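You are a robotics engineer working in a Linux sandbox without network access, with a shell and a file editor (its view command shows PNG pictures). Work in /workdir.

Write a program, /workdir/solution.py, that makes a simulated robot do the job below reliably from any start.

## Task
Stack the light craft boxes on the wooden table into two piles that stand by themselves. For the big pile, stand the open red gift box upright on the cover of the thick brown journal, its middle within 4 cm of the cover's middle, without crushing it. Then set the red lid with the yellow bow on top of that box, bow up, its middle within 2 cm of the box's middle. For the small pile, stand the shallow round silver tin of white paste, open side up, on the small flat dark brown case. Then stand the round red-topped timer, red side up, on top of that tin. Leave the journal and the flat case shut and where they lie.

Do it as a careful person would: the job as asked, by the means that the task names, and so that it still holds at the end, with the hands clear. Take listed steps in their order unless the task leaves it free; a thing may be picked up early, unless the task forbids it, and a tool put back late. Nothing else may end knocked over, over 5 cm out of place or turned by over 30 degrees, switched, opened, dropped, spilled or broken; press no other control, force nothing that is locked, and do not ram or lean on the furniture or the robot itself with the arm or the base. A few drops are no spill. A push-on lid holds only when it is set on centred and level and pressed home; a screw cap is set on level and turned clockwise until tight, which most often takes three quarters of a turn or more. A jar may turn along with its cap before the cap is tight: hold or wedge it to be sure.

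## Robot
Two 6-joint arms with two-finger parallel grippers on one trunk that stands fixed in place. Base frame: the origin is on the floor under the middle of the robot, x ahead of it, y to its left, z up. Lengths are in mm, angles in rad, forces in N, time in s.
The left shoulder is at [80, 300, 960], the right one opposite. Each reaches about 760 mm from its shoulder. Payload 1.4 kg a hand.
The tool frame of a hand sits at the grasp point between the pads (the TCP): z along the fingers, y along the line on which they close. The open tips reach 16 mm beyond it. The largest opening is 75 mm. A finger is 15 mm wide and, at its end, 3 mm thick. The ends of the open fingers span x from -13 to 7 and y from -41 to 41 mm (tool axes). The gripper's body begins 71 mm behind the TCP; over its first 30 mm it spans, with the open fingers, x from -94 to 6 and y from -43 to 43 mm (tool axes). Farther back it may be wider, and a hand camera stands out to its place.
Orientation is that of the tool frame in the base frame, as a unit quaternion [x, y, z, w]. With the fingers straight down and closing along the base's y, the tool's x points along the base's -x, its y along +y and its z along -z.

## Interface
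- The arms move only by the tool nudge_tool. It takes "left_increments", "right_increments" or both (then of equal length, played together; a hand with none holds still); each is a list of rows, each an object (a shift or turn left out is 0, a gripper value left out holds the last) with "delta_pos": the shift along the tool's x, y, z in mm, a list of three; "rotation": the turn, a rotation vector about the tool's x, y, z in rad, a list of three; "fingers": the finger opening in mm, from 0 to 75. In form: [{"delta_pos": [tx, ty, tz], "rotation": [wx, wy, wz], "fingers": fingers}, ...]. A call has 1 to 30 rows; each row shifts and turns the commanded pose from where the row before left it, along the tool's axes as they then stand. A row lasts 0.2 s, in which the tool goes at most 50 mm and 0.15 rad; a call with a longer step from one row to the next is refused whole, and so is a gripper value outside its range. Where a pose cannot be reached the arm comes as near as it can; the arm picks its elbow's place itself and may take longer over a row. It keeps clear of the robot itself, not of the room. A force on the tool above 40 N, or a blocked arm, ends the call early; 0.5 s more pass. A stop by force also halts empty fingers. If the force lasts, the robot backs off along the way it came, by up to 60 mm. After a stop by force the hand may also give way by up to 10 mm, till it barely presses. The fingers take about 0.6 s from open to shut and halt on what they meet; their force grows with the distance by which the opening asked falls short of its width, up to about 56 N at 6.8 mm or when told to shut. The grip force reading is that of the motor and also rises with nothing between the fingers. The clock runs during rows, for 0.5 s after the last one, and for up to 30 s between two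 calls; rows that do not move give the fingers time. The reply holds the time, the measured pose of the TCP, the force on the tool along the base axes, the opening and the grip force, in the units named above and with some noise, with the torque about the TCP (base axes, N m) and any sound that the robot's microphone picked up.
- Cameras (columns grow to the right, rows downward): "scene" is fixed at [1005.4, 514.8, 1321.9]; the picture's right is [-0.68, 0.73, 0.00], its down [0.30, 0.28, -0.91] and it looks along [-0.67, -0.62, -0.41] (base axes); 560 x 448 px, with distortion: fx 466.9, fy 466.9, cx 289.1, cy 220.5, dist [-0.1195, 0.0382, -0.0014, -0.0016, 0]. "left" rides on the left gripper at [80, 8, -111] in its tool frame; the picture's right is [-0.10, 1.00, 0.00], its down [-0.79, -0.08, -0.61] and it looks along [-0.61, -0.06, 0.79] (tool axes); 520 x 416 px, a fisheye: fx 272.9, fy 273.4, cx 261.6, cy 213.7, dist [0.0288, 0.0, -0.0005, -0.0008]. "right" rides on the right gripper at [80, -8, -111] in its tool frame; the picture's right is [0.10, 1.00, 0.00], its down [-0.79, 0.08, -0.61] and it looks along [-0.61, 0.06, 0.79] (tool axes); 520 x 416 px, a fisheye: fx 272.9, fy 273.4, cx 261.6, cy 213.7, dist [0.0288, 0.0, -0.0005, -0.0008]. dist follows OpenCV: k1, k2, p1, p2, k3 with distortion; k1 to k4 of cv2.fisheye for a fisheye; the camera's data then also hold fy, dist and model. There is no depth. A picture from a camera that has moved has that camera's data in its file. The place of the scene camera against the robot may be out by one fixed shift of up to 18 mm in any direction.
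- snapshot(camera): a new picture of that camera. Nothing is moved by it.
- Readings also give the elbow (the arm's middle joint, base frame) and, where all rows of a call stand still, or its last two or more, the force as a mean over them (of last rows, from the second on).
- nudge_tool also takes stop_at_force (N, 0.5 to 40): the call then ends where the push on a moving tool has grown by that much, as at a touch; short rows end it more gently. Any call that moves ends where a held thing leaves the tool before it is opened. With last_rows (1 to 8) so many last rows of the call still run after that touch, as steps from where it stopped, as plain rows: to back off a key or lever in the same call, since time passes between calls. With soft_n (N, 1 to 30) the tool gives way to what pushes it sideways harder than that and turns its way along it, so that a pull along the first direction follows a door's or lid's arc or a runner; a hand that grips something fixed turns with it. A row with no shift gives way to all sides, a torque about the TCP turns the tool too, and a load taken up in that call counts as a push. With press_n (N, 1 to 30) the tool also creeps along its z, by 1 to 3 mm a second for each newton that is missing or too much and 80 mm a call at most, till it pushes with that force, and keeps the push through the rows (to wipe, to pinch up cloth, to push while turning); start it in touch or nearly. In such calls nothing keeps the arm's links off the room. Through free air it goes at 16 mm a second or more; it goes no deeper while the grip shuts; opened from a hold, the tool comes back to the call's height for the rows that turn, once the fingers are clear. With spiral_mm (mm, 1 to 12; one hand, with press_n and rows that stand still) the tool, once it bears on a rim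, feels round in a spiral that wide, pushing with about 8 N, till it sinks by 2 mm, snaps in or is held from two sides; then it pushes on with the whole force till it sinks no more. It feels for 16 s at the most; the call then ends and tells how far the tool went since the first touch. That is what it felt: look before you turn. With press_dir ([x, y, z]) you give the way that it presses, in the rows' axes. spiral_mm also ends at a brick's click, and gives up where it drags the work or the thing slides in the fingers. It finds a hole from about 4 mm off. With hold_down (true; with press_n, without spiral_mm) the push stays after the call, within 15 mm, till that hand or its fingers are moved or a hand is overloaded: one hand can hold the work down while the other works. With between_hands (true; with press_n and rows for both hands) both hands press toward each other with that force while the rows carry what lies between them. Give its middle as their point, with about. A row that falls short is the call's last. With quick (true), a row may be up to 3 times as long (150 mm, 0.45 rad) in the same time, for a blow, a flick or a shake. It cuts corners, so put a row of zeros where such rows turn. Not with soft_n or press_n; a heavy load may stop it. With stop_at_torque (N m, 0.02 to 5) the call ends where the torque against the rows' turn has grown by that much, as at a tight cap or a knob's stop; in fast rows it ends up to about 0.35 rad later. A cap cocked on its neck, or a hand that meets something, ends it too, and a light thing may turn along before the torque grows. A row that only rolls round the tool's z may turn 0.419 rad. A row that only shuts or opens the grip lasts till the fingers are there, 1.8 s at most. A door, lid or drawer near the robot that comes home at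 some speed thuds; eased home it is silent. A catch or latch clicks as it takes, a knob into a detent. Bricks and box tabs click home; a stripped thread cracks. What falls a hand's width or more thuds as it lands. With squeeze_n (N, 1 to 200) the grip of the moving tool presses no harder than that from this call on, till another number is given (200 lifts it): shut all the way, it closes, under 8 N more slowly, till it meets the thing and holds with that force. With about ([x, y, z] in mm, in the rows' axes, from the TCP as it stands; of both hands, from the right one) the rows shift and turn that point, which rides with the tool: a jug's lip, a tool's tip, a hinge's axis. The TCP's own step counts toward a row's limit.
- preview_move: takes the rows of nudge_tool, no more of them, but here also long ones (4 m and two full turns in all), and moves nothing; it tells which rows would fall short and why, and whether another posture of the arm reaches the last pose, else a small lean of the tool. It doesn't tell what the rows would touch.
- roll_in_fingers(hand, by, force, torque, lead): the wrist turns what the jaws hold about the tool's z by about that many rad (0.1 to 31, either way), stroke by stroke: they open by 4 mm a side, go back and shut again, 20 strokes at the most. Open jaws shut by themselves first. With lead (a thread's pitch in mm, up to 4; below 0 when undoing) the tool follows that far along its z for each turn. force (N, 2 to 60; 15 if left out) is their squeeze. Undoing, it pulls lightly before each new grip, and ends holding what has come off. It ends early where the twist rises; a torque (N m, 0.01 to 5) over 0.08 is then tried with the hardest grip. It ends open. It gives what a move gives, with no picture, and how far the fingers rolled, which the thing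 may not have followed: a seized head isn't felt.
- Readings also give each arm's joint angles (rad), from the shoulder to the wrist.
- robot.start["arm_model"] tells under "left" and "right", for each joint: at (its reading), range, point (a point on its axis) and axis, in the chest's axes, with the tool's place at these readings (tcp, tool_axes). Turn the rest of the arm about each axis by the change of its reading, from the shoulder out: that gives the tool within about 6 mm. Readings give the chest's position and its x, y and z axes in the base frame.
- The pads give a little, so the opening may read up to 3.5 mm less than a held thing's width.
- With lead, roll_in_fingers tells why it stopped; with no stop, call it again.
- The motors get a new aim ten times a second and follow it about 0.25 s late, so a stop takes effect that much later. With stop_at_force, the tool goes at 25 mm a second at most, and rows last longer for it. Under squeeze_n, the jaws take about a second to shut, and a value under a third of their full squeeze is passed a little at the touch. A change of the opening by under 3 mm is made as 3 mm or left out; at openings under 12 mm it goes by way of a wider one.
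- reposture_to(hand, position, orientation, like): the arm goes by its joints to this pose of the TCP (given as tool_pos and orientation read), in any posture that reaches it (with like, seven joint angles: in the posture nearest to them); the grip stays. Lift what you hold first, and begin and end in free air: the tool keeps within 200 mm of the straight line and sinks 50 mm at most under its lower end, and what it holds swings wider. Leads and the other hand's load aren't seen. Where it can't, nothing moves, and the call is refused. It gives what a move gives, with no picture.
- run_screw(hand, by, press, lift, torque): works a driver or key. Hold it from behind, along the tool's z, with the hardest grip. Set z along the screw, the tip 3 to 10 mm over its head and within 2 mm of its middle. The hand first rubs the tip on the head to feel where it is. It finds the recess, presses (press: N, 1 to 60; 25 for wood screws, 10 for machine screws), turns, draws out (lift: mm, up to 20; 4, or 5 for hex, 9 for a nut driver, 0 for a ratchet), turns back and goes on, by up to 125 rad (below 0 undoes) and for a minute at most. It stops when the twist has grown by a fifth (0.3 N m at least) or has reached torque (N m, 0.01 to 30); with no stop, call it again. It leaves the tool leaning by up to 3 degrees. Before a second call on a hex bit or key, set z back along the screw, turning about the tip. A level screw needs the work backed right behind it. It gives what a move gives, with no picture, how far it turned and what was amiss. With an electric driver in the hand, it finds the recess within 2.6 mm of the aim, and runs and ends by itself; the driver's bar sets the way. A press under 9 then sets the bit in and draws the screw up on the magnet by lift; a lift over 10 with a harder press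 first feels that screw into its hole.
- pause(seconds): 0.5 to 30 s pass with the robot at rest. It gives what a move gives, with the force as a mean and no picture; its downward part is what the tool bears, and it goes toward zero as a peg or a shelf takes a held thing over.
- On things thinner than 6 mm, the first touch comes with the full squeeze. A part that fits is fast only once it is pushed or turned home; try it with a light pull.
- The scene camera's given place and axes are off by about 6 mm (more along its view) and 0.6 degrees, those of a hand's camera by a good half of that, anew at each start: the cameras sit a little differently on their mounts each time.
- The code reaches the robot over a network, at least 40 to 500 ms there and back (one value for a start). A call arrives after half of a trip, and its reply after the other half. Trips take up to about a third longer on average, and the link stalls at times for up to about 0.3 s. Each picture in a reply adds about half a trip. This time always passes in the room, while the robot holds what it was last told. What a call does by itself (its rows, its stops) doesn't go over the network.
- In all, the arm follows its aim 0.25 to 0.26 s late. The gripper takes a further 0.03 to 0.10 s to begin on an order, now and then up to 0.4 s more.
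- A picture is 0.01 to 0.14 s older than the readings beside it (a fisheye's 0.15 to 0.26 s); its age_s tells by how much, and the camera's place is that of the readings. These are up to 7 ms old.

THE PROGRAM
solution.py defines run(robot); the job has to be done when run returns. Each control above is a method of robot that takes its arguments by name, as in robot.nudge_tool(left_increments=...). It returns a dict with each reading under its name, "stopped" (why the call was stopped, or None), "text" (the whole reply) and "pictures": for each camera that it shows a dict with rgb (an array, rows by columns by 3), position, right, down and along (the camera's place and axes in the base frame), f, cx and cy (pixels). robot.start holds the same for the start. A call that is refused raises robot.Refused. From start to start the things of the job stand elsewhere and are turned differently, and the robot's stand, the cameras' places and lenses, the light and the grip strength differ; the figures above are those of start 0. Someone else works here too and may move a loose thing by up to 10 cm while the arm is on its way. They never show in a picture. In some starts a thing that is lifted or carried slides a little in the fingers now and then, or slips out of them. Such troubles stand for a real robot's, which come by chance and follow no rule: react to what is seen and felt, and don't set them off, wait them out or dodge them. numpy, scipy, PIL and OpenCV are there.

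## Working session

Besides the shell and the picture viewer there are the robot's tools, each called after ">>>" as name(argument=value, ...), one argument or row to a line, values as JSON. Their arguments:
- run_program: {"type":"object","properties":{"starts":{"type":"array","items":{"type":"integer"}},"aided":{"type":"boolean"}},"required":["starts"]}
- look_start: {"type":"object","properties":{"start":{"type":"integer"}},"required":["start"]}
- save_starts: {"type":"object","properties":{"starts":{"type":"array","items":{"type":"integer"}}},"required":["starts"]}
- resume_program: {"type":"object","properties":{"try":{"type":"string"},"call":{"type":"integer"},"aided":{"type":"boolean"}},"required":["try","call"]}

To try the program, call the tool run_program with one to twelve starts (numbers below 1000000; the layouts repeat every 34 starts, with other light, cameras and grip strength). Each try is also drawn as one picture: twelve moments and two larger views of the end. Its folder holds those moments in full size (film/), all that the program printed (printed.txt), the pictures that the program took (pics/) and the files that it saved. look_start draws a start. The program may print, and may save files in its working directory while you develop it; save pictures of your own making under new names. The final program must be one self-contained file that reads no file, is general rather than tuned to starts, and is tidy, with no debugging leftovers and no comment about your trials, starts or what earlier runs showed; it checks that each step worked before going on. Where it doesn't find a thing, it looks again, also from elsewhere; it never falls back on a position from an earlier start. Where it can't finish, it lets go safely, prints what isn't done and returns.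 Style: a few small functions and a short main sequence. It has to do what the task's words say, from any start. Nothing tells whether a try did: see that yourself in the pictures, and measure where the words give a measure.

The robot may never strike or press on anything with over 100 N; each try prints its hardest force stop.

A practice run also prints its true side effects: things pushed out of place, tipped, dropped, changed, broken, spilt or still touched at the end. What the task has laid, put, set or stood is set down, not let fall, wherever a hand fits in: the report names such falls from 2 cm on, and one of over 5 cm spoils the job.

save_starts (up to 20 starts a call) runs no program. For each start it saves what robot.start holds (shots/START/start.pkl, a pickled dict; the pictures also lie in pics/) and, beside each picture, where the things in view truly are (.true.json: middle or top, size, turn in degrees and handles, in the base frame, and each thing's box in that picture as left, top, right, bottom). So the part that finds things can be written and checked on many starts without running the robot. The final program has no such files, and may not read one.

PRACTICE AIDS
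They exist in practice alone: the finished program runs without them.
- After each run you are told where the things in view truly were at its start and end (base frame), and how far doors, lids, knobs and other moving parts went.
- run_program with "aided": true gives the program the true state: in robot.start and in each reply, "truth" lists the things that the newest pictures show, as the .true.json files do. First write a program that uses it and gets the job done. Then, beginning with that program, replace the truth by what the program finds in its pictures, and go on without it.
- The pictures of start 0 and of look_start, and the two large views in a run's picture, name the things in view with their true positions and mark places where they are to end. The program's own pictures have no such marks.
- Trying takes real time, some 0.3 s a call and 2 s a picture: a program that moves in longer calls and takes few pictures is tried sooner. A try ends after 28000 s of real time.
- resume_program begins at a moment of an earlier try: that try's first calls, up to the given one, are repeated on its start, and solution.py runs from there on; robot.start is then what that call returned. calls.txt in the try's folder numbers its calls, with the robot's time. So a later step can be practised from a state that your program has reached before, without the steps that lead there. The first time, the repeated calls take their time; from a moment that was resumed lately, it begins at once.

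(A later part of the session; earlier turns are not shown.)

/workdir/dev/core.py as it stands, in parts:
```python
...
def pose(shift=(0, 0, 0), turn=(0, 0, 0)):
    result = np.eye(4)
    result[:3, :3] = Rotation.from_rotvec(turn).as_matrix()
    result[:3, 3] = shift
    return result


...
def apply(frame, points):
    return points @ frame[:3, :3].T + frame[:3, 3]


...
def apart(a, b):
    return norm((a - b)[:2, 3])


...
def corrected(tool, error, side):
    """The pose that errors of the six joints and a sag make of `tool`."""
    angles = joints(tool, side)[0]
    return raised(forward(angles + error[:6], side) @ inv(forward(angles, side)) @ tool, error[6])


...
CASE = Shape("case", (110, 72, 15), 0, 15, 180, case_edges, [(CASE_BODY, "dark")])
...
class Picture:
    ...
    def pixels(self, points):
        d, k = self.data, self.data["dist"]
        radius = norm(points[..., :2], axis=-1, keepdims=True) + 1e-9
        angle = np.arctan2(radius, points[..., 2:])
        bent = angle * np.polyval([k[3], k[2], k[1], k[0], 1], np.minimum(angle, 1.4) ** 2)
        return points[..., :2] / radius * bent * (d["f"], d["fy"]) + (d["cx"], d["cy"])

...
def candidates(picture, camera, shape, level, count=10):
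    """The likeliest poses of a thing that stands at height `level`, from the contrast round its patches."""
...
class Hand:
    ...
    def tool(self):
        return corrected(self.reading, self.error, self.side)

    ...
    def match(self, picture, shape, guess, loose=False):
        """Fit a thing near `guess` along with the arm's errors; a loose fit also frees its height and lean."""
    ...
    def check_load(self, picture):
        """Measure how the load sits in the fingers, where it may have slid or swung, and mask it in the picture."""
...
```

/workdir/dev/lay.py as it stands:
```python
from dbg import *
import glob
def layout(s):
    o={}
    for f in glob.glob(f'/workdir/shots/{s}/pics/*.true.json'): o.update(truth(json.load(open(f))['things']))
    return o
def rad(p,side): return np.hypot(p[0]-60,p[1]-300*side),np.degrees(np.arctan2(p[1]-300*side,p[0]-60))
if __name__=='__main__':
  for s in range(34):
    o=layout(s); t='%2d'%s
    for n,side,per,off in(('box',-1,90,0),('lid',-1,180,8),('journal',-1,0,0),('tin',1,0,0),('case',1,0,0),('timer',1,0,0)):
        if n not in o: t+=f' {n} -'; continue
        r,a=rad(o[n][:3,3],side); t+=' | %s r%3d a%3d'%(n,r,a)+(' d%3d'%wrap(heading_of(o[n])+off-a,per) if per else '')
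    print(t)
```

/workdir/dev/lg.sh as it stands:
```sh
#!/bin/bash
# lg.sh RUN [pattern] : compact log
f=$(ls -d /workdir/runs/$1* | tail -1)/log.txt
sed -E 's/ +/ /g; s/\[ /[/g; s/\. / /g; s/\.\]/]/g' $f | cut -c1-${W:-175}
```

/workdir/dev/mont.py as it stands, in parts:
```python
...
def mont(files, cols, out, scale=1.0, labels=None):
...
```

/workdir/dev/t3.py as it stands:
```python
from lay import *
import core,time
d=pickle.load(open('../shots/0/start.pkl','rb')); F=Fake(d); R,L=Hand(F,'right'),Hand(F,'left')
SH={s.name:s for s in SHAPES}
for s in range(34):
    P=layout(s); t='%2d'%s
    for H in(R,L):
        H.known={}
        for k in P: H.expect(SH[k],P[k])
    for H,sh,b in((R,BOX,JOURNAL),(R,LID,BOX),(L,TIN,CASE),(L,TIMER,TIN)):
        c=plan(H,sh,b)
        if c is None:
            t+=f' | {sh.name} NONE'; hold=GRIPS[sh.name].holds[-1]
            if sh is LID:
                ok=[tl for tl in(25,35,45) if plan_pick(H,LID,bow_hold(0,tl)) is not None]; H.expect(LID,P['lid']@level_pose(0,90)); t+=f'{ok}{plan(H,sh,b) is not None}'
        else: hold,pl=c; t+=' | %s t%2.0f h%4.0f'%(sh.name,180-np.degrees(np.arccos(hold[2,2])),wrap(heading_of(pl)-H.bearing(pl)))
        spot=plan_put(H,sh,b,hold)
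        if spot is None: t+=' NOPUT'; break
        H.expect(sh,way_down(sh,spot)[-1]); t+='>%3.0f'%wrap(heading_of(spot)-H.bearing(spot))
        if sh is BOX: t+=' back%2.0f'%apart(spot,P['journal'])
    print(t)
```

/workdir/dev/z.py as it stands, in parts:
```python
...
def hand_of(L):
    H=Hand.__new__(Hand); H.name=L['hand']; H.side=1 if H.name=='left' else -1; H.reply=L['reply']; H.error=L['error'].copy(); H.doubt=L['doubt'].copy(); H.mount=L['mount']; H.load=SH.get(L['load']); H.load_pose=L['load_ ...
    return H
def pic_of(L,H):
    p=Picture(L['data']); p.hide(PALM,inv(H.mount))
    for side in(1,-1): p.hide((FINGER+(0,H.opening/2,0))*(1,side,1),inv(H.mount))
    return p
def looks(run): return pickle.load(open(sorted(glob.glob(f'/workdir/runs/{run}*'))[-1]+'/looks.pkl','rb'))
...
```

```bash
cd /workdir/dev; python3 t3.py; for r in 022_start27 022_start13 022_start29 022_start26 017_start1 017_start2 017_start3; do echo == $r; ./lg.sh $r | grep -A8 "load lid" | grep -E "home|lower|load lid" | cut -c1-130; done
```

```text
 0 | box t50 h  37> -8 back 5 | lid t60 h  59> -8 | tin t30 h  -1> -5 | timer t30 h  -6> -5
 1 | box t60 h   7> -8 back 5 | lid t60 h -63> -8 | tin t30 h  -5> -4 | timer t30 h   5> -4
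 2 | box t55 h -22> -8 back 5 | lid t60 h -22> -8 | tin t30 h  -4>  3 | timer t30 h   2>  3
 3 | box t55 h  43> -8 back 5 | lid t60 h -37> -8 | tin t30 h  -3> -5 | timer t30 h  -5> -5
 4 | box t64 h  11> -8 back 5 | lid t60 h  34> -8 | tin t30 h   1>  2 | timer t30 h   7>  2
 5 | box t55 h  30> -8 back 5 | lid t60 h -29> -8 | tin t30 h   6>  2 | timer t38 h  -6>  2
 6 | box t55 h -38> -8 back 5 | lid t60 h -27> -8 | tin t30 h   7>  3 | timer t30 h  -7>  3
 7 | box t50 h  15> -8 back 5 | lid t60 h  52> -8 | tin t30 h  -7> 13 | timer t30 h   6> -2
 8 | box t60 h  30> -8 back 5 | lid t60 h -14> -8 | tin t30 h   6> -5 | timer t30 h   1> -5
 9 | box t60 h   1> -8 back 5 | lid t60 h -24> -8 | tin t30 h -17>  1 | timer t30 h   1>  1
10 | box t50 h  -9> -8 back 5 | lid t60 h  48> -8 | tin t30 h   5>  7 | timer t30 h   4>  7
11 | box t50 h  17> -8 back 5 | lid t60 h -29> -8 | tin t30 h  -7> -5 | timer t30 h  -5> -5
12 | box t55 h -12> -8 back 5 | lid t60 h  44> -8 | tin t30 h   3>  4 | timer t30 h  -2>  4
13 | box t60 h  -3> -8 back 5 | lid t60 h  68> -8 | tin t30 h  -6>  3 | timer t38 h  -1>  3
14 | box t50 h -42> -8 back 5 | lid t60 h  13> -8 | tin t30 h  -7>  3 | timer t30 h   1>  3
15 | box t60 h  -2> -8 back 5 | lid t60 h  61> -8 | tin t30 h  -6>  6 | timer t30 h  -0>  6
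16 | box t64 h  25> -8 back 5 | lid t60 h -58> -8 | tin t30 h   4>  3 | timer t30 h   5>  3
17 | box t50 h -19> -8 back 5 | lid t60 h -27> -8 | tin t30 h  -0>  6 | timer t30 h  -4>  6
18 | box t68 h  10> -8 back 5 | lid t60 h -23> -8 | tin t30 h  -1>  1 | timer t30 h   7>  1
19 | box t50 h  -7> -8 back 5 | lid t60 h  49> -8 | tin t30 h   2> -2 | timer t30 h  -4> -2
20 | box t50 h  11> -8 back 5 | lid t60 h -25> -8 | tin t30 h   1>  7 | timer t30 h  -7>  7
21 | box t55 h  -4> -8 back 5 | lid t60 h -30> -8 | tin t30 h  -3> -3 | timer t30 h  -5> -3
22 | box t50 h   5> -8 back 5 | lid t60 h  56> -8 | tin t30 h  -1>-19 | timer t30 h -19> -4
23 | box t68 h  20> -8 back 5 | lid t60 h -35> -8 | tin t30 h  15>  3 | timer t30 h  -2>  3
24 | box t72 h  -5> -8 back11 | lid t63 h -82> -8 | tin t30 h   3> -4 | timer t30 h   7> -4
25 | box t68 h  -7> -8 back 5 | lid t63 h  56> -8 | tin t30 h  -5>  6 | timer t30 h  -7>  6
26 | box t55 h -12> -8 back 5 | lid t60 h  63> -8 | tin t30 h  36> -4 | timer t30 h  -3> -4
27 | box t72 h  -2> -8 back29 | lid t63 h  38> -8 | tin t30 h   7>  5 | timer t30 h   7>  5
28 | box t64 h -10> -8 back 5 | lid t60 h  25> -8 | tin t30 h   4>  6 | timer t30 h   2>  6
29 | box t55 h -20> -8 back 5 | lid t60 h  69> -8 | tin t30 h  -5> -1 | timer t30 h   4> -1
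30 | box t64 h  13> -8 back 5 | lid t60 h  -9> -8 | tin t30 h  -4>  1 | timer t30 h   4>  1
31 | box t50 h -29> -8 back 5 | lid NONE[25, 35, 45]True> -8 | tin t30 h   5>  7 | timer t30 h   4>  7
32 | box t60 h  44> -8 back 5 | lid t60 h  47> -8 | tin t30 h  19>  7 | timer t30 h   7>  7
33 | box t60 h  -3> -8 back 5 | lid t60 h  18> -8 | tin t30 h   2> -1 | timer t30 h   2> -1
== 022_start27
 load lid [0.6 0.3 -0.4] [-0.2 -0.2 -0.2] 0.97/0.89 n1 at [482.6 -137.6 846.1] [0.7 -0.2 -19.5]
 home 1 miss [1 -0.8 0.3] turn 0.4 lead [-1.5 1.6 -4.8] slack 110
 lower 6 miss [0.2 0.5 -0.1] lead [-1.4 0.6 -11.4] call 86
 load lid [0.1 -0.1 0 ] [0.3 0.4 -0 ] 1.00/0.96 n1 at [738.8 -62.8 963.3] [-7.7 -7 14.2]
 home 2 miss [1.4 -0.9 -0.3] turn 0.6 lead [0.6 5.7 0.4] slack 35
 home 5 miss [0 0.5 0.7] turn 0.1 lead [-0.8 3.4 18.5] slack 43
 home 6 miss [0.6 0.1 0.1] turn 0.6 lead [-3 -4.7 -25 ] slack 37
 lower 4 miss [1.1 -1.3 -2.1] lead [-2.5 -1 -23.8] call 130
== 022_start13
 load lid [-1.4 1.1 0.9] [-1.6 -0.2 -5.8] 0.85/0.90 n1 at [419.3 -136.9 840.7] [-1.2 0.5 8.1]
 home 0 miss [-1.4 0.4 3.5] turn 0.6 lead [1.4 -0.4 -3.5] slack 171
 lower 9 miss [0.9 0.7 -0.9] lead [-0.6 -1.4 -16.6] call 71
 load lid [0.4 0.2 0.9] [-0.1 0.4 0.5] 0.93/1.00 n1 at [721.3 -166 963.5] [-7.2 -6.8 4.4]
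 home 0 miss [0.2 -0.3 2.2] turn 0.8 lead [3.7 -2.7 -2.3] slack 56
 home 2 miss [-0 -1.3 -0.7] turn 0.4 lead [2.6 -0.5 -1.9] slack 68
 home 2 miss [-0.1 1 0.4] turn 0.2 lead [4.2 -2.3 0.8] slack 58
 lower 9 miss [4.3 0.3 -2.3] lead [-3.6 -1.7 -15.1] call 110
== 022_start29
 load lid [0.3 0.3 0.3] [-0.7 0.2 0.2] 0.97/0.97 n1 at [701.2 -145.5 964 ] [-7 -6.8 7.3]
 home 1 miss [0.9 1.3 1.3] turn 0.7 lead [2.2 -1.2 -4 ] slack 73
 home 2 miss [-0.2 -0.4 2.2] turn 0.2 lead [2.8 -0.5 -5.4] slack 84
 home 2 miss [-1 0.5 0 ] turn 0.2 lead [4.1 -0.6 -0.1] slack 72
 lower 10 miss [4.7 0.5 -1 ] lead [-4.7 -0.7 -20.7] call 130
== 022_start26
 load lid [0 -0.3 0 ] [-0.1 0.4 -0.1] 0.96/0.97 n1 at [718.8 -186.2 963.2] [-7.5 -7.3 1.7]
 home 2 miss [1 0.4 -4.4] turn 0.8 lead [1 0.6 1.9] slack 67
 home 1 miss [-0.2 -1.3 -1.9] turn 0.8 lead [1.7 1.6 7.1] slack 76
 home 2 miss [-1.8 1.8 -1.6] turn 0.2 lead [4.2 -1.3 0.1] slack 68
 lower 10 miss [4.9 1.1 -0.6] lead [-5 -2.1 -20.7] call 86
== 017_start1
 load lid [0.1 -0.9 0.3] [-0.3 -0.2 -0.3] 1.00/0.96 at [727.4 -121.5 953.8] [-5.3 -5.8 8.6]
 home 2 miss [-1.1 -0.5 -1.7] turn 0.2 lead [1.4 -0.4 1.9] slack 42
 home 2 miss [-0.1 -1.3 1.6] turn 0.2 lead [0.8 0.9 -4.5] slack 47
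 home 2 miss [-1.1 0.6 -0.7] turn 0.4 lead [1.6 -0.5 -0.3] slack 38
 lower 9 miss [5.8 1.2 -1.4] lead [-9.6 -1.9 -17.3] call 137
== 017_start2
 load lid [0.4 0.4 0.9] [-0.1 -0.5 0.3] 0.96/0.96 at [702.6 -145.6 956.3] [-4.6 -6.6 5.6]
 home 2 miss [-1 -0.9 -0.9] turn 0.2 lead [1.8 -0.3 -0.4] slack 70
 home 2 miss [-0.5 -1.1 0.1] turn 0.3 lead [1.6 0.8 -4 ] slack 77
 home 2 miss [-0.7 1.7 -2.5] turn 0.4 lead [3.7 -1.9 1.4] slack 67
 lower 8 miss [2.5 0.1 -0.5] lead [-1.4 -0.9 -12.9] call 122
== 017_start3
 load lid [0.2 0.1 0.5] [-0.3 0.3 -0 ] 0.99/0.96 at [691.6 -108.7 953.2] [-5 -5.5 10.3]
 home 2 miss [-0.6 0.8 -1.9] turn 0.3 lead [3.1 -1.8 -0.9] slack 72
 home 2 miss [0.4 -0.7 0.2] turn 0.4 lead [1.9 -1.3 -5.2] slack 78
 home 2 miss [-0.3 -0.5 -0.8] turn 0.4 lead [3 -0.6 -0.3] slack 68
 lower 10 miss [5.7 1.5 -1.4] lead [-7.7 -2.7 -20.6] call 82
```

```bash
cd /workdir/dev; grep -H "case" ../runs/0{16,17,22}*/log.txt | sed -E 's/ +/ /g' | cut -c9-150 | awk '{print}' | head -90
```

```text
016_start8/log.txt: case [519.6 96.5 800. ] [ 0. -0. 89.3] d S 0.98/1.00/0 0.46/1.00/0 0.44/1.00/0 err [-0.5 -0.6 0.7 1.2 0.6 1.7]
016_start8/log.txt: case [500. 108. 800.] [ 0. -0. 89.7] d S 1.00/1.00/0 0.62/0.87/0 0.59/0.71/0 err [-1.7 -0.6 0.2 -0.1 -0.1 0.5]
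016_start8/log.txt: case [519.5 97. 800. ] [ 0. -0. 89.8] d [ 19.5 -10.9] 0.80/1.00/2 0.80/1.00/2 0.50/1.00/1 err [-0.5 -0.8 -0.6 -0.2 -0.4 -0
016_start8/log.txt: case [528.2 102.3 800. ] [ 0. -0. 90.4] d [8.7 5.2] 0.78/0.72/1 0.78/0.72/1 0.78/0.72/1 err [-0.6 -0.3 -2. 0.1 -0.7 -1.2]
017_start1/log.txt: case [557.6 242.2 800. ] [-0. 0. 94.8] d S 1.00/1.00/0 0.77/1.00/0 0.63/1.00/1 err [ 0.4 -0.6 0.5 0.4 -0.9 2.2]
017_start1/log.txt: case [587.1 210.1 800. ] [-0. -0. 90.4] d S 0.96/1.00/0 0.51/1.00/1 0.50/1.00/0 err [ 0.6 0.3 0.3 -0.2 -0.2 0.1]
017_start1/log.txt: case [578.8 214.1 800. ] [-0. -0. 90.7] d [-8.2 4. ] 0.96/1.00/0 0.96/1.00/0 0.96/1.00/0 err [ 0.3 0.3 0.6 -0.4 -0.3 0.5]
017_start1/log.txt: case [575.1 215. 800. ] [-0. -0. 90.9] d [-3.8 0.9] 0.92/0.75/0 0.92/0.75/0 0.92/0.75/0 err [ 0.4 0. 1.4 -0.3 -0.5 1.1]
017_start2/log.txt: case [545.6 72.9 800. ] [0. 0. 5.] d S 1.00/0.86/0 0.73/1.00/0 0.63/1.00/0 err [ 0.8 -0.4 0.8 1.9 -0.4 2.3]
017_start2/log.txt: case [544.9 49. 800. ] [ 0. -0. 4.1] d S 1.00/1.00/2 1.00/0.99/1 0.78/1.00/2 err [1.8 0.2 0.1 0.1 0.8 0.7]
017_start2/log.txt: case [534.3 55.5 800. ] [-0. -0. 4.3] d [-10.7 6.5] 0.95/1.00/0 0.95/1.00/0 0.95/1.00/1 err [1.3 0.2 0.7 0.1 0.8 1.7]
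017_start2/log.txt: case [530.5 62. 800. ] [-0. -0. 5.] d [-3.8 6.5] 0.95/0.76/1 0.95/0.76/1 0.94/0.76/1 err [ 1.2 -0.1 1.8 0. 0.4 2.5]
017_start3/log.txt: case [529.9 138.9 800. ] [ 0. 0. 98.4] d S 1.00/1.00/0 0.74/0.75/1 0.66/1.00/0 err [-0.6 -0.1 0.5 -0.5 0.2 0.5]
017_start3/log.txt: case [543.8 130.8 800. ] [ 0. 0. 95.5] d S 1.00/1.00/0 0.74/0.72/0 0.50/1.00/0 err [ 0.6 0.4 0.1 0.1 0.4 -0.3]
017_start3/log.txt: case [540.8 137.2 800. ] [-0. 0. 95.8] d [-3. 6.4] 0.85/1.00/0 0.85/1.00/0 0.85/1.00/0 err [0.3 0.5 0.4 0.1 0.4 0.1]
017_start3/log.txt: case [538.9 144.4 800. ] [ 0. 0. 96.] d [-1.8 7.2] 0.87/0.77/0 0.87/0.77/0 0.87/0.77/0 err [0.7 0.2 0.7 0.3 0.3 0.6]
022_start13/log.txt: case [552.9 -14.7 800. ] [-0. -0. 2.3] d S 1.00/0.92/0 1.00/0.92/0 err [ 0.5 -0. 0.9 1.7 0.8 1.5]
022_start13/log.txt: case [869.5 241.7 800. ] [ 0. 0. 109.1] d S 0.77/0.90/0 0.72/1.00/0 err [ 1.7 0.9 0.5 1.4 0.2 -0.1]
022_start13/log.txt: case NONE 9 [832. 229.3 800. ] 0.39/1.00/0
022_start13/log.txt: case NONE 10 [780.7 -70.1 800. ] 0.62/0.66/0 0.55/0.71/1
022_start13/log.txt: case loose NONE 9 [845. 215.5 802.9] 0.62/1.00/0
022_start13/log.txt: case [586.5 -21.1 800. ] [-0. -0. 0.6] d S 0.98/0.84/1 0.97/0.84/0 err [ 1.6 1.1 0.9 1.5 0.9 -0.3]
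022_start13/log.txt: case [555.2 -30. 800. ] [-0. -0. 1.3] d [-31.4 -8.9] 0.92/1.00/0 err [2.1 0.8 1.1 1.5 1. 0.5]
022_start13/log.txt: case NONE 9 [586.9 -48.4 800. ] 0.67/0.60/0
022_start13/log.txt: case NONE 10 [ 884.6 -197. 800. ] 0.61/1.00/1 0.55/1.00/0
022_start13/log.txt:PRINT Trying again: the case is no longer where it was.
022_start13/log.txt: case [554.2 -25.1 800. ] [-0. -0. 1.9] d [-0.7 3.6] 0.96/1.00/0 err [ 2.3 -0.3 3.1 1.3 0.9 4.1]
022_start13/log.txt: case [549.4 -25. 800. ] [-0. -0. 2.1] d [-2.2 -1.1] 1.00/0.71/1 err [ 2. -0.2 3.7 1.2 1. 4.1]
022_start24/log.txt: case [573.2 76.6 800. ] [ 0. 0. 92.5] d S 1.00/1.00/0 0.66/0.88/1 err [ 0. -0.4 1. 0.5 0.2 2.2]
022_start24/log.txt: case [574.7 74.2 800. ] [ 0. 0. 91.9] d S 1.00/1.00/0 1.00/1.00/0 err [ 0. 0.2 0.1 0.3 0.3 -0.3]
022_start24/log.txt: case [575.2 69.4 800. ] [ 0. 0. 91.6] d [ 0.5 -4.8] 0.97/1.00/0 err [ 0.4 0.1 -0.3 0.1 0.9 -0.4]
022_start24/log.txt: case [575.9 71.6 800. ] [ 0. 0. 91.4] d [1.4 3. ] 0.82/0.69/0 err [ 0.5 0. -0.2 0. 0.7 0.6]
022_start26/log.txt: case [546.4 203.3 800. ] [ 0. 0. 15.] d S 0.89/1.00/0 0.48/1.00/0 err [-0.4 -0.3 0.5 -0.5 -0.6 1. ]
022_start26/log.txt: case [541.4 208. 800. ] [-0. 0. 13.9] d S 0.99/1.00/1 0.77/0.76/0 err [-1.8 -0.6 -0. 0.4 0.7 0.1]
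022_start26/log.txt: case [556.5 201.9 800. ] [ 0. 0. 14.] d [19. -0.2] 0.74/1.00/1 err [-0.8 -0.6 -0.7 -0.2 0.9 -0.7]
022_start26/log.txt: case [563.4 205.8 800. ] [-0. 0. 16.] d [1.6 1. ] 0.80/0.69/0 err [-0.2 -0. -2.7 0.8 -1.4 0.4]
022_start27/log.txt: case [ 464.4 -280.5 800. ] [-0. -0. 87.1] d S 0.77/1.00/0 0.61/1.00/0 err [ 1.8 -0.2 2. 0.6 0.2 4. ]
022_start27/log.txt: case [614.4 83.2 800. ] [ 0. -0. 25.9] d S 1.00/1.00/1 0.77/1.00/0 err [ 2. 0.5 -0.4 -0.3 -0. -0.2]
022_start27/log.txt: case [588.1 92.1 800. ] [-0. -0. 26.5] d [-26.3 8.9] 0.90/1.00/1 err [ 0.3 1.4 1.3 -0.2 0.7 -0.2]
022_start27/log.txt: case [580.3 89.8 800. ] [-0. -0. 27.2] d [-2.6 1.1] 0.94/0.73/0 err [ 1. -0.6 3.5 -1. -0.2 0.4]
022_start29/log.txt: case [571.7 19.7 800. ] [ 0. -0. -2.7] d S 1.00/0.80/0 1.00/0.80/1 err [ 0.8 -0.6 1. -1.8 -1.6 3. ]
022_start29/log.txt: case [553.5 21.3 800. ] [-0. 0. -0.6] d S 0.98/1.00/0 0.73/0.74/1 err [-0.6 -0. 0.2 0.4 0.6 -0.1]
022_start29/log.txt: case [563.8 24.9 800. ] [-0. 0. -1.4] d [10.2 3.6] 0.97/1.00/1 err [ 0.2 -0.1 -0.8 0.9 0. -0.6]
022_start29/log.txt: case [566.6 30.6 800. ] [-0. 0. -0.6] d [1.7 4.9] 0.91/0.70/0 err [ 0.7 -0.6 -0.5 1.3 0.2 0.8]
022_start31/log.txt: case [563.1 183.9 800. ] [ 0. 0. 87.4] d S 1.00/1.00/0 0.69/0.82/1 err [ 0.4 -0.4 1.4 1.3 0.5 2.9]
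```

```bash
cd /workdir/dev; cat dbg.py mont.py lay.py; cat > t11.py <<'E'
from z import *
import glob,os
ims=[];lab=[]
for d in sorted(glob.glob('/workdir/runs/0*')):
    if not os.path.exists(d+'/looks.pkl') or d.split('/')[-1][:3] not in('016','017','022'): continue
    for L in pickle.load(open(d+'/looks.pkl','rb')):
        if L['hand']!='left' or L['tag'] not in('find',): continue
        for name,g,loose,o in L['fits'][:1]:
            if name!='case' or o is None: continue
            H=hand_of(L); p=pic_of(L,H); T,r=H.match(p,CASE,o); C=inv(corrected(H.reading,H.error+r.values[6:],H.side)@H.mount)@T
            c=(p.pixels(apply(C,np.array([[0,0,10.]])))[0]).astype(int)
            im=np.pad(L['data']['rgb'][...,::-1],((200,200),(200,200),(0,0)))[c[1]+200-75:c[1]+200+75,c[0]+200-90:c[0]+200+90][::-1,::-1]
            ims.append(cv2.resize((255*(im/255.)**.7).astype(np.uint8),None,fx=2,fy=2,interpolation=cv2.INTER_CUBIC)); lab.append(d.split('/')[-1][4:]+':%d'%L['n'])
mont(ims,4,'m.png',labels=lab)
E
python3 t11.py
```

```text
import pickle,json,numpy as np,cv2
from core import *
np.set_printoptions(precision=1,suppress=True,linewidth=170)
NAMES={'keepsake box':BOX,'box lid':LID,'junk journal cover':JOURNAL,'ink pad':CASE,'tin of solid paste':TIN,'kitchen timer':TIMER}
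def truth(things):
    o={}
    for t in things:
        if t['name'] in NAMES:
            c=t.get('centre',t.get('top')); z=t['foot_top_z'][0] if 'foot_top_z' in t else 800
            o[NAMES[t['name']].name]=pose((c[0],c[1],z),UP*np.radians(t['yaw']))
    return o
def draw(pic,items,im=None,flip=True,k=1):
    im=pic.data['rgb'][...,::-1].copy()
    im[cv2.morphologyEx(pic.hidden,cv2.MORPH_GRADIENT,np.ones((2,2),np.uint8))>0]=(255,0,255)
    if k!=1: im=cv2.resize(im,None,fx=k,fy=k,interpolation=cv2.INTER_CUBIC)
    for shape,C,col in items:
        for p,a,c in shape.edges(inv(C)[:3,3]):
            for u in pic.pixels(apply(C,p)):
                u=((u+.5)*k-.5).round().astype(int); cv2.rectangle(im,tuple(u),tuple(u+1),col,-1)
    return cv2.rotate(im,cv2.ROTATE_180) if flip else im
class Fake:
    def __init__(s,start): s.start=start; s.q=[]
    def pause(s,seconds): return s.r
    def snapshot(s,camera): return s.s
import sys, cv2, numpy as np
def mont(files, cols, out, scale=1.0, labels=None):
    ims=[cv2.imread(f) if isinstance(f,str) else f for f in files]
    h=max(i.shape[0] for i in ims); w=max(i.shape[1] for i in ims)
    rows=(len(ims)+cols-1)//cols
    M=np.zeros((rows*h,cols*w,3),np.uint8)
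    for k,i in enumerate(ims):
        i=i.copy()
        if labels: cv2.putText(i,str(labels[k]),(5,20),0,0.7,(0,255,255),2)
        M[k//cols*h:k//cols*h+i.shape[0],k%cols*w:k%cols*w+i.shape[1]]=i
    if scale!=1: M=cv2.resize(M,None,fx=scale,fy=scale,interpolation=cv2.INTER_AREA if scale<1 else cv2.INTER_CUBIC)
    cv2.imwrite(out,M)
from dbg import *
import glob
def layout(s):
    o={}
    for f in glob.glob(f'/workdir/shots/{s}/pics/*.true.json'): o.update(truth(json.load(open(f))['things']))
    return o
def rad(p,side): return np.hypot(p[0]-60,p[1]-300*side),np.degrees(np.arctan2(p[1]-300*side,p[0]-60))
if __name__=='__main__':
  for s in range(34):
    o=layout(s); t='%2d'%s
    for n,side,per,off in(('box',-1,90,0),('lid',-1,180,8),('journal',-1,0,0),('tin',1,0,0),('case',1,0,0),('timer',1,0,0)):
        if n not in o: t+=f' {n} -'; continue
        r,a=rad(o[n][:3,3],side); t+=' | %s r%3d a%3d'%(n,r,a)+(' d%3d'%wrap(heading_of(o[n])+off-a,per) if per else '')
    print(t)
```

View /workdir/dev/m.png

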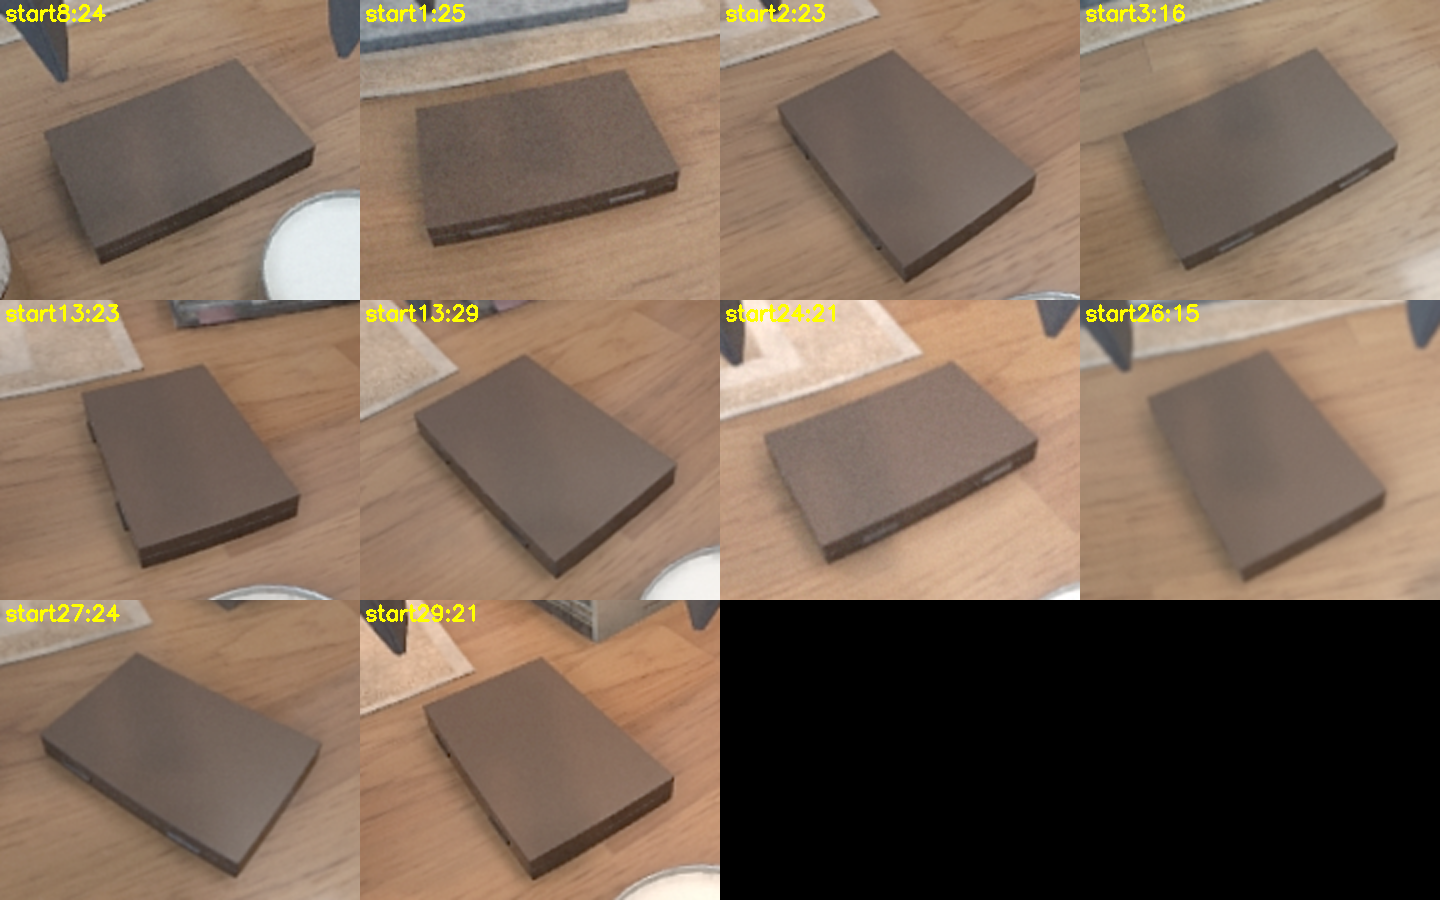

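```bash
cd /workdir/dev; cat > t12.py <<'E'
from z import *
import glob,os,core
from lay import layout
from multiprocessing import Pool
J=[]
for d in sorted(glob.glob('/workdir/runs/0*')):
    if not os.path.exists(d+'/looks.pkl') or d.split('/')[-1][:3] not in('016','017','022'): continue
    for L in pickle.load(open(d+'/looks.pkl','rb')):
        for name,g,loose,o in L['fits'][:1] if L['tag']!='survey' else L['fits']:
            if name=='case': J.append((d.split('/')[-1][9:],L))
def job(a):
    s,L=a; T0=layout(int(s))['case']; t='%3s %2d %-6s %-5s'%(s,L['n'],L['tag'],L['hand'])
    for a,k in((0,1),(.5,1),(1,1),(1.5,1),(1,1.5)):
        H=hand_of(L); p=pic_of(L,H)
        if H.load: H.check_load(p)
        r,g,b=np.moveaxis(p.colour+8,2,0); p.cues['dark']=k*(a*np.log(b)-(1+a)*np.log(r))
        T,res=max((H.match(p,CASE,pose((x,y,0))@T0) for x,y in[(0,0),(12,0),(-12,0),(0,12),(0,-12),(20,20),(20,-20),(-20,20),(-20,-20),(30,0),(-30,0)]),key=lambda t:t[1].match*t[1].seen**.3)
        F=[H.match(p,CASE,c) for c in candidates(p,H.tool@H.mount,CASE,800)]
        hit=[i for i,f in enumerate(F) if apart(f[0],T)<6 and f[1].match>.7]
        F=[f for f in F if apart(f[0],T0)>70 and f[1].seen>.4]; f=max(F,key=lambda f:f[1].match)
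        t+=' | %.2f %3d,%3d h%s f%.2f'%(res.match,*(T-T0)[:2,3],hit[0] if hit else '-',f[1].match)
    return t
for t in Pool(8).map(job,J): print(t)
E
nproc; time OMP_NUM_THREADS=1 python3 t12.py
```

```text
2
  8 24 find   left  | 0.81   6,  0 h0 f0.57 | 0.83   6,  1 h0 f0.49 | 0.84   6,  1 h0 f0.47 | 0.86   5,  0 h0 f0.47 | 0.92   7,  2 h0 f0.56
  8 40 sight  left  | 0.80  14,  5 h0 f0.54 | 0.81  14,  5 h3 f0.84 | 0.82  13,  0 h6 f0.55 | 0.90  14,  0 h- f0.52 | 0.90  14,  0 h- f0.58
  1 25 find   left  | 0.98  -1, -1 h0 f0.61 | 1.00  -1, -1 h0 f0.63 | 1.00  -1, -1 h0 f0.66 | 1.00  -1, -1 h0 f0.64 | 1.00  -1, -1 h0 f0.65
  1 29 sight  left  | 0.96  -4,  0 h3 f0.82 | 1.00  -4,  0 h4 f0.83 | 1.00  -4,  0 h5 f0.83 | 1.00  -4,  0 h- f0.85 | 1.00  -4,  0 h- f0.85
  2 23 find   left  | 1.00  -2, -9 h0 f0.55 | 1.00  -2, -9 h0 f0.50 | 1.00  -2, -9 h0 f0.51 | 1.00  -2, -9 h0 f0.49 | 1.00  -2, -9 h0 f0.67
  2 27 sight  left  | 0.98  -5, -3 h1 f0.64 | 0.99  -5, -3 h1 f0.60 | 1.00  -5, -3 h2 f0.46 | 1.00  -5, -3 h8 f0.46 | 1.00  -5, -3 h- f0.55
  3 16 find   left  | 0.90  -1, -3 h0 f0.60 | 1.00   0, -2 h0 f0.61 | 1.00  -1, -2 h0 f0.64 | 1.00  -1, -2 h0 f0.66 | 1.00  -1, -2 h0 f0.66
  3 20 sight  left  | 0.87  -3,  3 h1 f0.77 | 0.88  -2,  3 h2 f0.62 | 0.89  -3,  3 h3 f0.53 | 0.89  -3,  3 h- f0.47 | 0.93  -3,  3 h- f0.49
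 13  1 survey right | 1.00  -7,  0 h- f0.74 | 1.00  -6,  0 h- f0.79 | 1.00  -6,  0 h- f0.78 | 1.00  -8,  6 h- f0.78 | 1.00  -8,  6 h- f0.52
 13 20 survey left  | 1.00  20, -9 h- f0.81 | 1.00  20, -9 h- f0.79 | 1.00  20, -9 h- f0.79 | 0.64  12,-14 h- f0.54 | 0.65  12,-14 h- f0.79
 13 21 find   left  | 0.00   0,  0 h- f0.61 | 0.00   0,  0 h- f0.46 | 0.00   0,  0 h- f0.43 | 0.00   0,  0 h- f0.44 | 0.00   0,  0 h- f0.45
 13 22 seek   left  | 0.99  27, -1 h2 f0.70 | 1.00  27,  1 h- f0.87 | 1.00  27,  1 h- f0.66 | 1.00  27,  1 h- f0.67 | 1.00  27,  1 h5 f0.66
 13 23 find   left  | 0.97  -5, -7 h0 f0.64 | 0.97  -5, -7 h0 f0.68 | 0.97  -5, -7 h0 f0.72 | 0.97  -5, -7 h0 f0.63 | 0.97  -5, -7 h0 f0.64
 13 27 sight  left  | 0.67  26,-26 h- f0.64 | 0.68  26,-26 h- f0.52 | 0.65  26,-26 h- f0.57 | 0.68  26,-26 h- f0.61 | 0.68  26,-26 h- f0.60
 13 29 find   left  | 1.00  -5, -3 h0 f0.55 | 1.00  -5, -3 h0 f0.56 | 1.00  -5, -3 h0 f0.60 | 1.00  -5, -3 h0 f0.58 | 1.00  -5, -3 h0 f0.58
 13 32 sight  left  | 1.00 -10, -2 h0 f0.57 | 1.00 -10, -2 h0 f0.47 | 1.00 -10, -2 h0 f0.47 | 1.00 -10, -3 h5 f0.47 | 1.00 -10, -2 h6 f0.48
 24  1 survey right | 1.00   3,  2 h0 f0.80 | 1.00   3,  2 h0 f0.87 | 1.00   4,  2 h0 f0.92 | 1.00   4,  2 h0 f0.92 | 1.00   4,  2 h0 f0.92
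 24 20 survey left  | 1.00   1,  0 h0 f0.70 | 1.00   1,  0 h0 f0.64 | 1.00   2,  0 h0 f0.51 | 1.00   2,  0 h0 f0.64 | 1.00   2,  0 h0 f0.64
 24 21 find   left  | 0.99   0,  0 h0 f0.59 | 0.99   0,  0 h0 f0.55 | 0.99   0,  0 h0 f0.49 | 1.00   0,  0 h0 f0.73 | 1.00   0,  0 h0 f0.51
 24 25 sight  left  | 0.83   0,  0 h1 f0.45 | 0.91   0,  0 h1 f0.52 | 0.99   1,  0 h9 f0.52 | 1.00   1,  0 h- f0.54 | 1.00   1,  0 h- f0.59
 26  1 survey right | 0.89  13, -7 h- f0.82 | 0.89  13, -7 h- f0.63 | 0.90  20,  2 h- f0.51 | 0.91  20,  3 h- f0.55 | 0.90  20,  2 h- f0.57
 26 14 survey left  | 1.00   1,  3 h- f0.81 | 1.00   2,  3 h- f0.80 | 1.00   2,  3 h- f0.82 | 1.00   2,  3 h- f0.70 | 1.00   2,  3 h- f0.70
 26 15 find   left  | 0.77   6,  0 h0 f0.46 | 0.82   7,  0 h0 f0.58 | 0.94   7,  0 h0 f0.52 | 0.96   7,  0 h0 f0.52 | 0.95   8,  0 h0 f0.55
 26 19 sight  left  | 0.89  12,  2 h0 f0.69 | 0.99  13,  2 h0 f0.66 | 1.00  13,  2 h1 f0.67 | 1.00  13,  2 h6 f0.70 | 1.00  12,  2 h- f0.55
 27  1 survey right | 1.00  16,  5 h- f0.66 | 1.00  16,  5 h- f0.68 | 1.00  17,  6 h- f0.68 | 1.00  17,  6 h- f0.68 | 1.00  17,  5 h- f0.70
 27 23 survey left  | 1.00  -1, -6 h- f0.60 | 1.00  -1, -6 h- f0.69 | 1.00   0, -6 h- f0.69 | 1.00   0, -6 h- f0.50 | 1.00   0, -6 h- f0.71
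 27 24 find   left  | 0.97   0, -9 h0 f0.48 | 1.00   0, -9 h0 f0.77 | 1.00   0, -9 h0 f0.77 | 1.00   0,-10 h0 f0.80 | 1.00   0, -9 h0 f0.80
 27 28 sight  left  | 1.00 -13, -8 h0 f0.51 | 1.00 -13, -8 h1 f0.74 | 1.00 -13, -8 h4 f0.80 | 1.00 -13, -8 h- f0.69 | 1.00 -13, -8 h- f0.47
 29  1 survey right | 1.00  14, -7 h- f0.56 | 1.00  15,  9 h0 f0.61 | 1.00  16,  9 h0 f0.65 | 1.00  16, 10 h4 f0.68 | 1.00  16,  9 h7 f0.76
 29 20 survey left  | 1.00   0, -3 h0 f0.78 | 1.00   1, -3 h0 f0.52 | 1.00   1, -3 h- f0.54 | 1.00   2, -3 h- f0.60 | 1.00   1, -3 h- f0.56
 29 21 find   left  | 1.00   2, -1 h0 f0.55 | 1.00   2, -1 h0 f0.66 | 1.00   2, -1 h0 f0.69 | 1.00   2, -1 h0 f0.68 | 1.00   2, -1 h0 f0.68
 29 25 sight  left  | 0.93   6,  4 h0 f0.59 | 0.97   6,  4 h0 f0.59 | 0.97   6,  4 h5 f0.50 | 0.97   7,  4 h8 f0.46 | 0.99   6,  4 h9 f0.47
 31  1 survey right | 1.00  -6, 13 h- f0.75 | 1.00  -5, 14 h- f0.79 | 1.00  -5, 14 h- f0.76 | 1.00  -5, 13 h- f0.83 | 1.00  -5, 14 h- f0.78
real	1m11.951s
user	2m15.427s
sys	0m0.930s
```

```bash
cd /workdir/dev; python3 lay.py | cut -c1-150; python3 - <<'E'
import json,glob
for s in (0,27,13):
    seen=set()
    for f in glob.glob(f'/workdir/shots/{s}/pics/*.true.json'):
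        for t in json.load(open(f))['things']:
            if t['name'] in seen: continue
            seen.add(t['name']); print(s,t['name'],t.get('centre',t.get('top')),t.get('size'),t.get('yaw'),t.get('foot_top_z'))
E
```

```text
 0 | box r409 a -4 d 36 | lid r411 a 25 d 66 | journal r621 a 13 | tin r443 a-33 | case r571 a-27 | timer r414 a -9
 1 | box r521 a -4 d  7 | lid r449 a 24 d-55 | journal r700 a 13 | tin r465 a-33 | case r526 a -9 | timer r368 a-11
 2 | box r378 a -3 d-21 | lid r485 a 24 d-13 | journal r661 a 13 | tin r411 a-32 | case r530 a-26 | timer r385 a  1
 3 | box r491 a -4 d 43 | lid r448 a 36 d-28 | journal r667 a 16 | tin r364 a-23 | case r507 a-18 | timer r423 a -3
 4 | box r514 a-10 d 11 | lid r449 a 13 d 41 | journal r709 a 12 | tin r459 a-35 | case r561 a-28 | timer r407 a-19
 5 | box r379 a -9 d 29 | lid r389 a 23 d-21 | journal r662 a  8 | tin r441 a-29 | case r591 a-32 | timer r446 a -7
 6 | box r403 a -3 d-37 | lid r405 a 27 d-19 | journal r674 a 13 | tin r421 a-31 | case r540 a-18 | timer r345 a -3
 7 | box r435 a  2 d 15 | lid r456 a 37 d 60 | journal r614 a 20 | tin r399 a-27 | case r492 a -3 | timer r460 a  8
 8 | box r383 a -5 d 30 | lid r470 a 28 d -5 | journal r693 a 12 | tin r424 a-32 | case r497 a-24 | timer r428 a-11
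 9 | box r405 a  2 d  1 | lid r507 a 22 d-15 | journal r692 a 13 | tin r514 a-32 | case r577 a-11 | timer r474 a  9
10 | box r449 a  5 d -8 | lid r419 a 41 d 56 | journal r612 a 22 | tin r356 a-30 | case r425 a -6 | timer r375 a 16
11 | box r419 a  4 d 17 | lid r414 a 31 d-21 | journal r638 a  9 | tin r417 a-33 | case r570 a-26 | timer r442 a-11
12 | box r517 a -1 d-11 | lid r422 a 24 d 52 | journal r663 a 16 | tin r377 a-17 | case r572 a-26 | timer r341 a  1
13 | box r460 a -7 d -3 | lid r400 a 22 d 76 | journal r684 a 10 | tin r482 a-39 | case r594 a-32 | timer r466 a-20
14 | box r378 a -8 d-42 | lid r407 a 21 d 21 | journal r658 a  8 | tin r425 a-32 | case r553 a-22 | timer r496 a -7
15 | box r522 a  0 d -2 | lid r466 a 25 d 69 | journal r689 a 16 | tin r395 a-32 | case r547 a-23 | timer r502 a -5
16 | box r433 a -4 d 25 | lid r519 a 22 d-49 | journal r708 a 10 | tin r419 a-17 | case r568 a-20 | timer r508 a -3
17 | box r331 a  6 d-18 | lid r384 a 35 d-18 | journal r595 a 14 | tin r368 a-35 | case r478 a-29 | timer r425 a -6
18 | box r470 a -2 d 10 | lid r444 a 25 d-15 | journal r723 a 14 | tin r449 a-29 | case r567 a-20 | timer r524 a -5
19 | box r406 a  6 d -6 | lid r388 a 35 d 57 | journal r632 a 15 | tin r347 a-32 | case r522 a-27 | timer r363 a  2
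20 | box r373 a -7 d 11 | lid r396 a 17 d-16 | journal r622 a 17 | tin r459 a-39 | case r560 a-21 | timer r434 a-10
21 | box r413 a  0 d -4 | lid r437 a 26 d-21 | journal r665 a 14 | tin r412 a-34 | case r540 a-16 | timer r380 a-10
22 | box r420 a -6 d  5 | lid r422 a 31 d 64 | journal r634 a 16 | tin r393 a-29 | case r526 a-25 | timer r466 a-16
23 | box r390 a  3 d 20 | lid r383 a 38 d-27 | journal r719 a 20 | tin r385 a-34 | case r473 a-20 | timer r318 a-16
24 | box r496 a  0 d -4 | lid r459 a 25 d-74 | journal r741 a 13 | tin r442 a-31 | case r563 a-23 | timer r458 a  0
25 | box r363 a 10 d -6 | lid r465 a 31 d 63 | journal r724 a 18 | tin r396 a-18 | case r511 a-21 | timer r503 a -8
26 | box r434 a -8 d-11 | lid r392 a 17 d 70 | journal r665 a  9 | tin r479 a-37 | case r499 a-11 | timer r410 a-26
27 | box r436 a  0 d -1 | lid r479 a 28 d 45 | journal r760 a 18 | tin r398 a-12 | case r570 a-20 | timer r562 a -7
28 | box r361 a 10 d-10 | lid r529 a 35 d 32 | journal r713 a 23 | tin r399 a-18 | case r515 a-11 | timer r434 a  5
29 | box r392 a  0 d-19 | lid r434 a 27 d 76 | journal r667 a 13 | tin r456 a-34 | case r570 a-28 | timer r490 a-14
30 | box r358 a -8 d 13 | lid r417 a 19 d -1 | journal r706 a 11 | tin r439 a-37 | case r555 a-24 | timer r438 a -1
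31 | box r453 a  0 d-28 | lid r482 a 21 d 79 | journal r658 a  9 | tin r447 a-34 | case r548 a-14 | timer r338 a-10
32 | box r452 a  8 d 43 | lid r508 a 31 d 54 | journal r700 a 14 | tin r442 a-16 | case r565 a-14 | timer r381 a -2
33 | box r472 a -6 d -3 | lid r476 a 17 d 26 | journal r684 a 12 | tin r474 a-36 | case r571 a-25 | timer r439 a-15
0 keepsake box [468.0, -333.0, 848.0] [131.0, 131.0, 97.0] 32.0 [800.0, 897.0]
0 junk journal cover [665.0, -157.0, 837.0] [140.0, 190.0] 178.0 None
0 box lid [432.0, -123.0, 826.0] [139.0, 139.0, 52.0] -96.0 [800.0, 852.0]
0 tin of solid paste [428.0, 52.0, 812.0] [72.0, 72.0, 24.0] -35.0 [800.0, 824.0]
0 ink pad [565.0, 32.0, 807.0] [110.0, 72.0, 14.0] 117.0 [800.0, 814.0]
0 kitchen timer [469.0, 231.0, 817.0] [62.0, 62.0, 34.0] -61.0 [800.0, 834.0]
0 dial [469.0, 231.0, 848.0] None None None
0 ink pad lid [565.0, 32.0, 814.0] None None None
0 wooden clapper [498.0, 630.0, 821.0] [240.0, 64.0, 42.0] -90.0 [800.0, 842.0]
27 keepsake box [496.0, -294.0, 848.0] [131.0, 131.0, 97.0] -1.0 [800.0, 897.0]
27 junk journal cover [780.0, -56.0, 837.0] [140.0, 190.0] -166.0 None
27 box lid [482.0, -73.0, 826.0] [139.0, 139.0, 52.0] 66.0 [800.0, 852.0]
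27 tin of solid paste [450.0, 216.0, 812.0] [72.0, 72.0, 24.0] -5.0 [800.0, 824.0]
27 ink pad [594.0, 98.0, 807.0] [110.0, 72.0, 14.0] 29.0 [800.0, 814.0]
27 kitchen timer [617.0, 224.0, 817.0] [62.0, 62.0, 34.0] -121.0 [800.0, 834.0]
27 ink pad lid [594.0, 98.0, 814.0] None None None
27 dial [617.0, 224.0, 848.0] None None None
13 keepsake box [516.0, -363.0, 848.0] [131.0, 131.0, 97.0] 79.0 [800.0, 897.0]
13 junk journal cover [733.0, -176.0, 837.0] [140.0, 190.0] 169.0 None
13 box lid [430.0, -146.0, 826.0] [139.0, 139.0, 52.0] -89.0 [800.0, 852.0]
13 tin of solid paste [433.0, -6.0, 812.0] [72.0, 72.0, 24.0] -165.0 [800.0, 824.0]
13 ink pad [560.0, -22.0, 807.0] [110.0, 72.0, 14.0] 0.0 [800.0, 814.0]
13 kitchen timer [498.0, 138.0, 817.0] [62.0, 62.0, 34.0] 129.0 [800.0, 834.0]
13 dial [498.0, 138.0, 848.0] None None None
13 wooden clapper [498.0, 580.0, 821.0] [240.0, 64.0, 42.0] -90.0 [800.0, 842.0]
```

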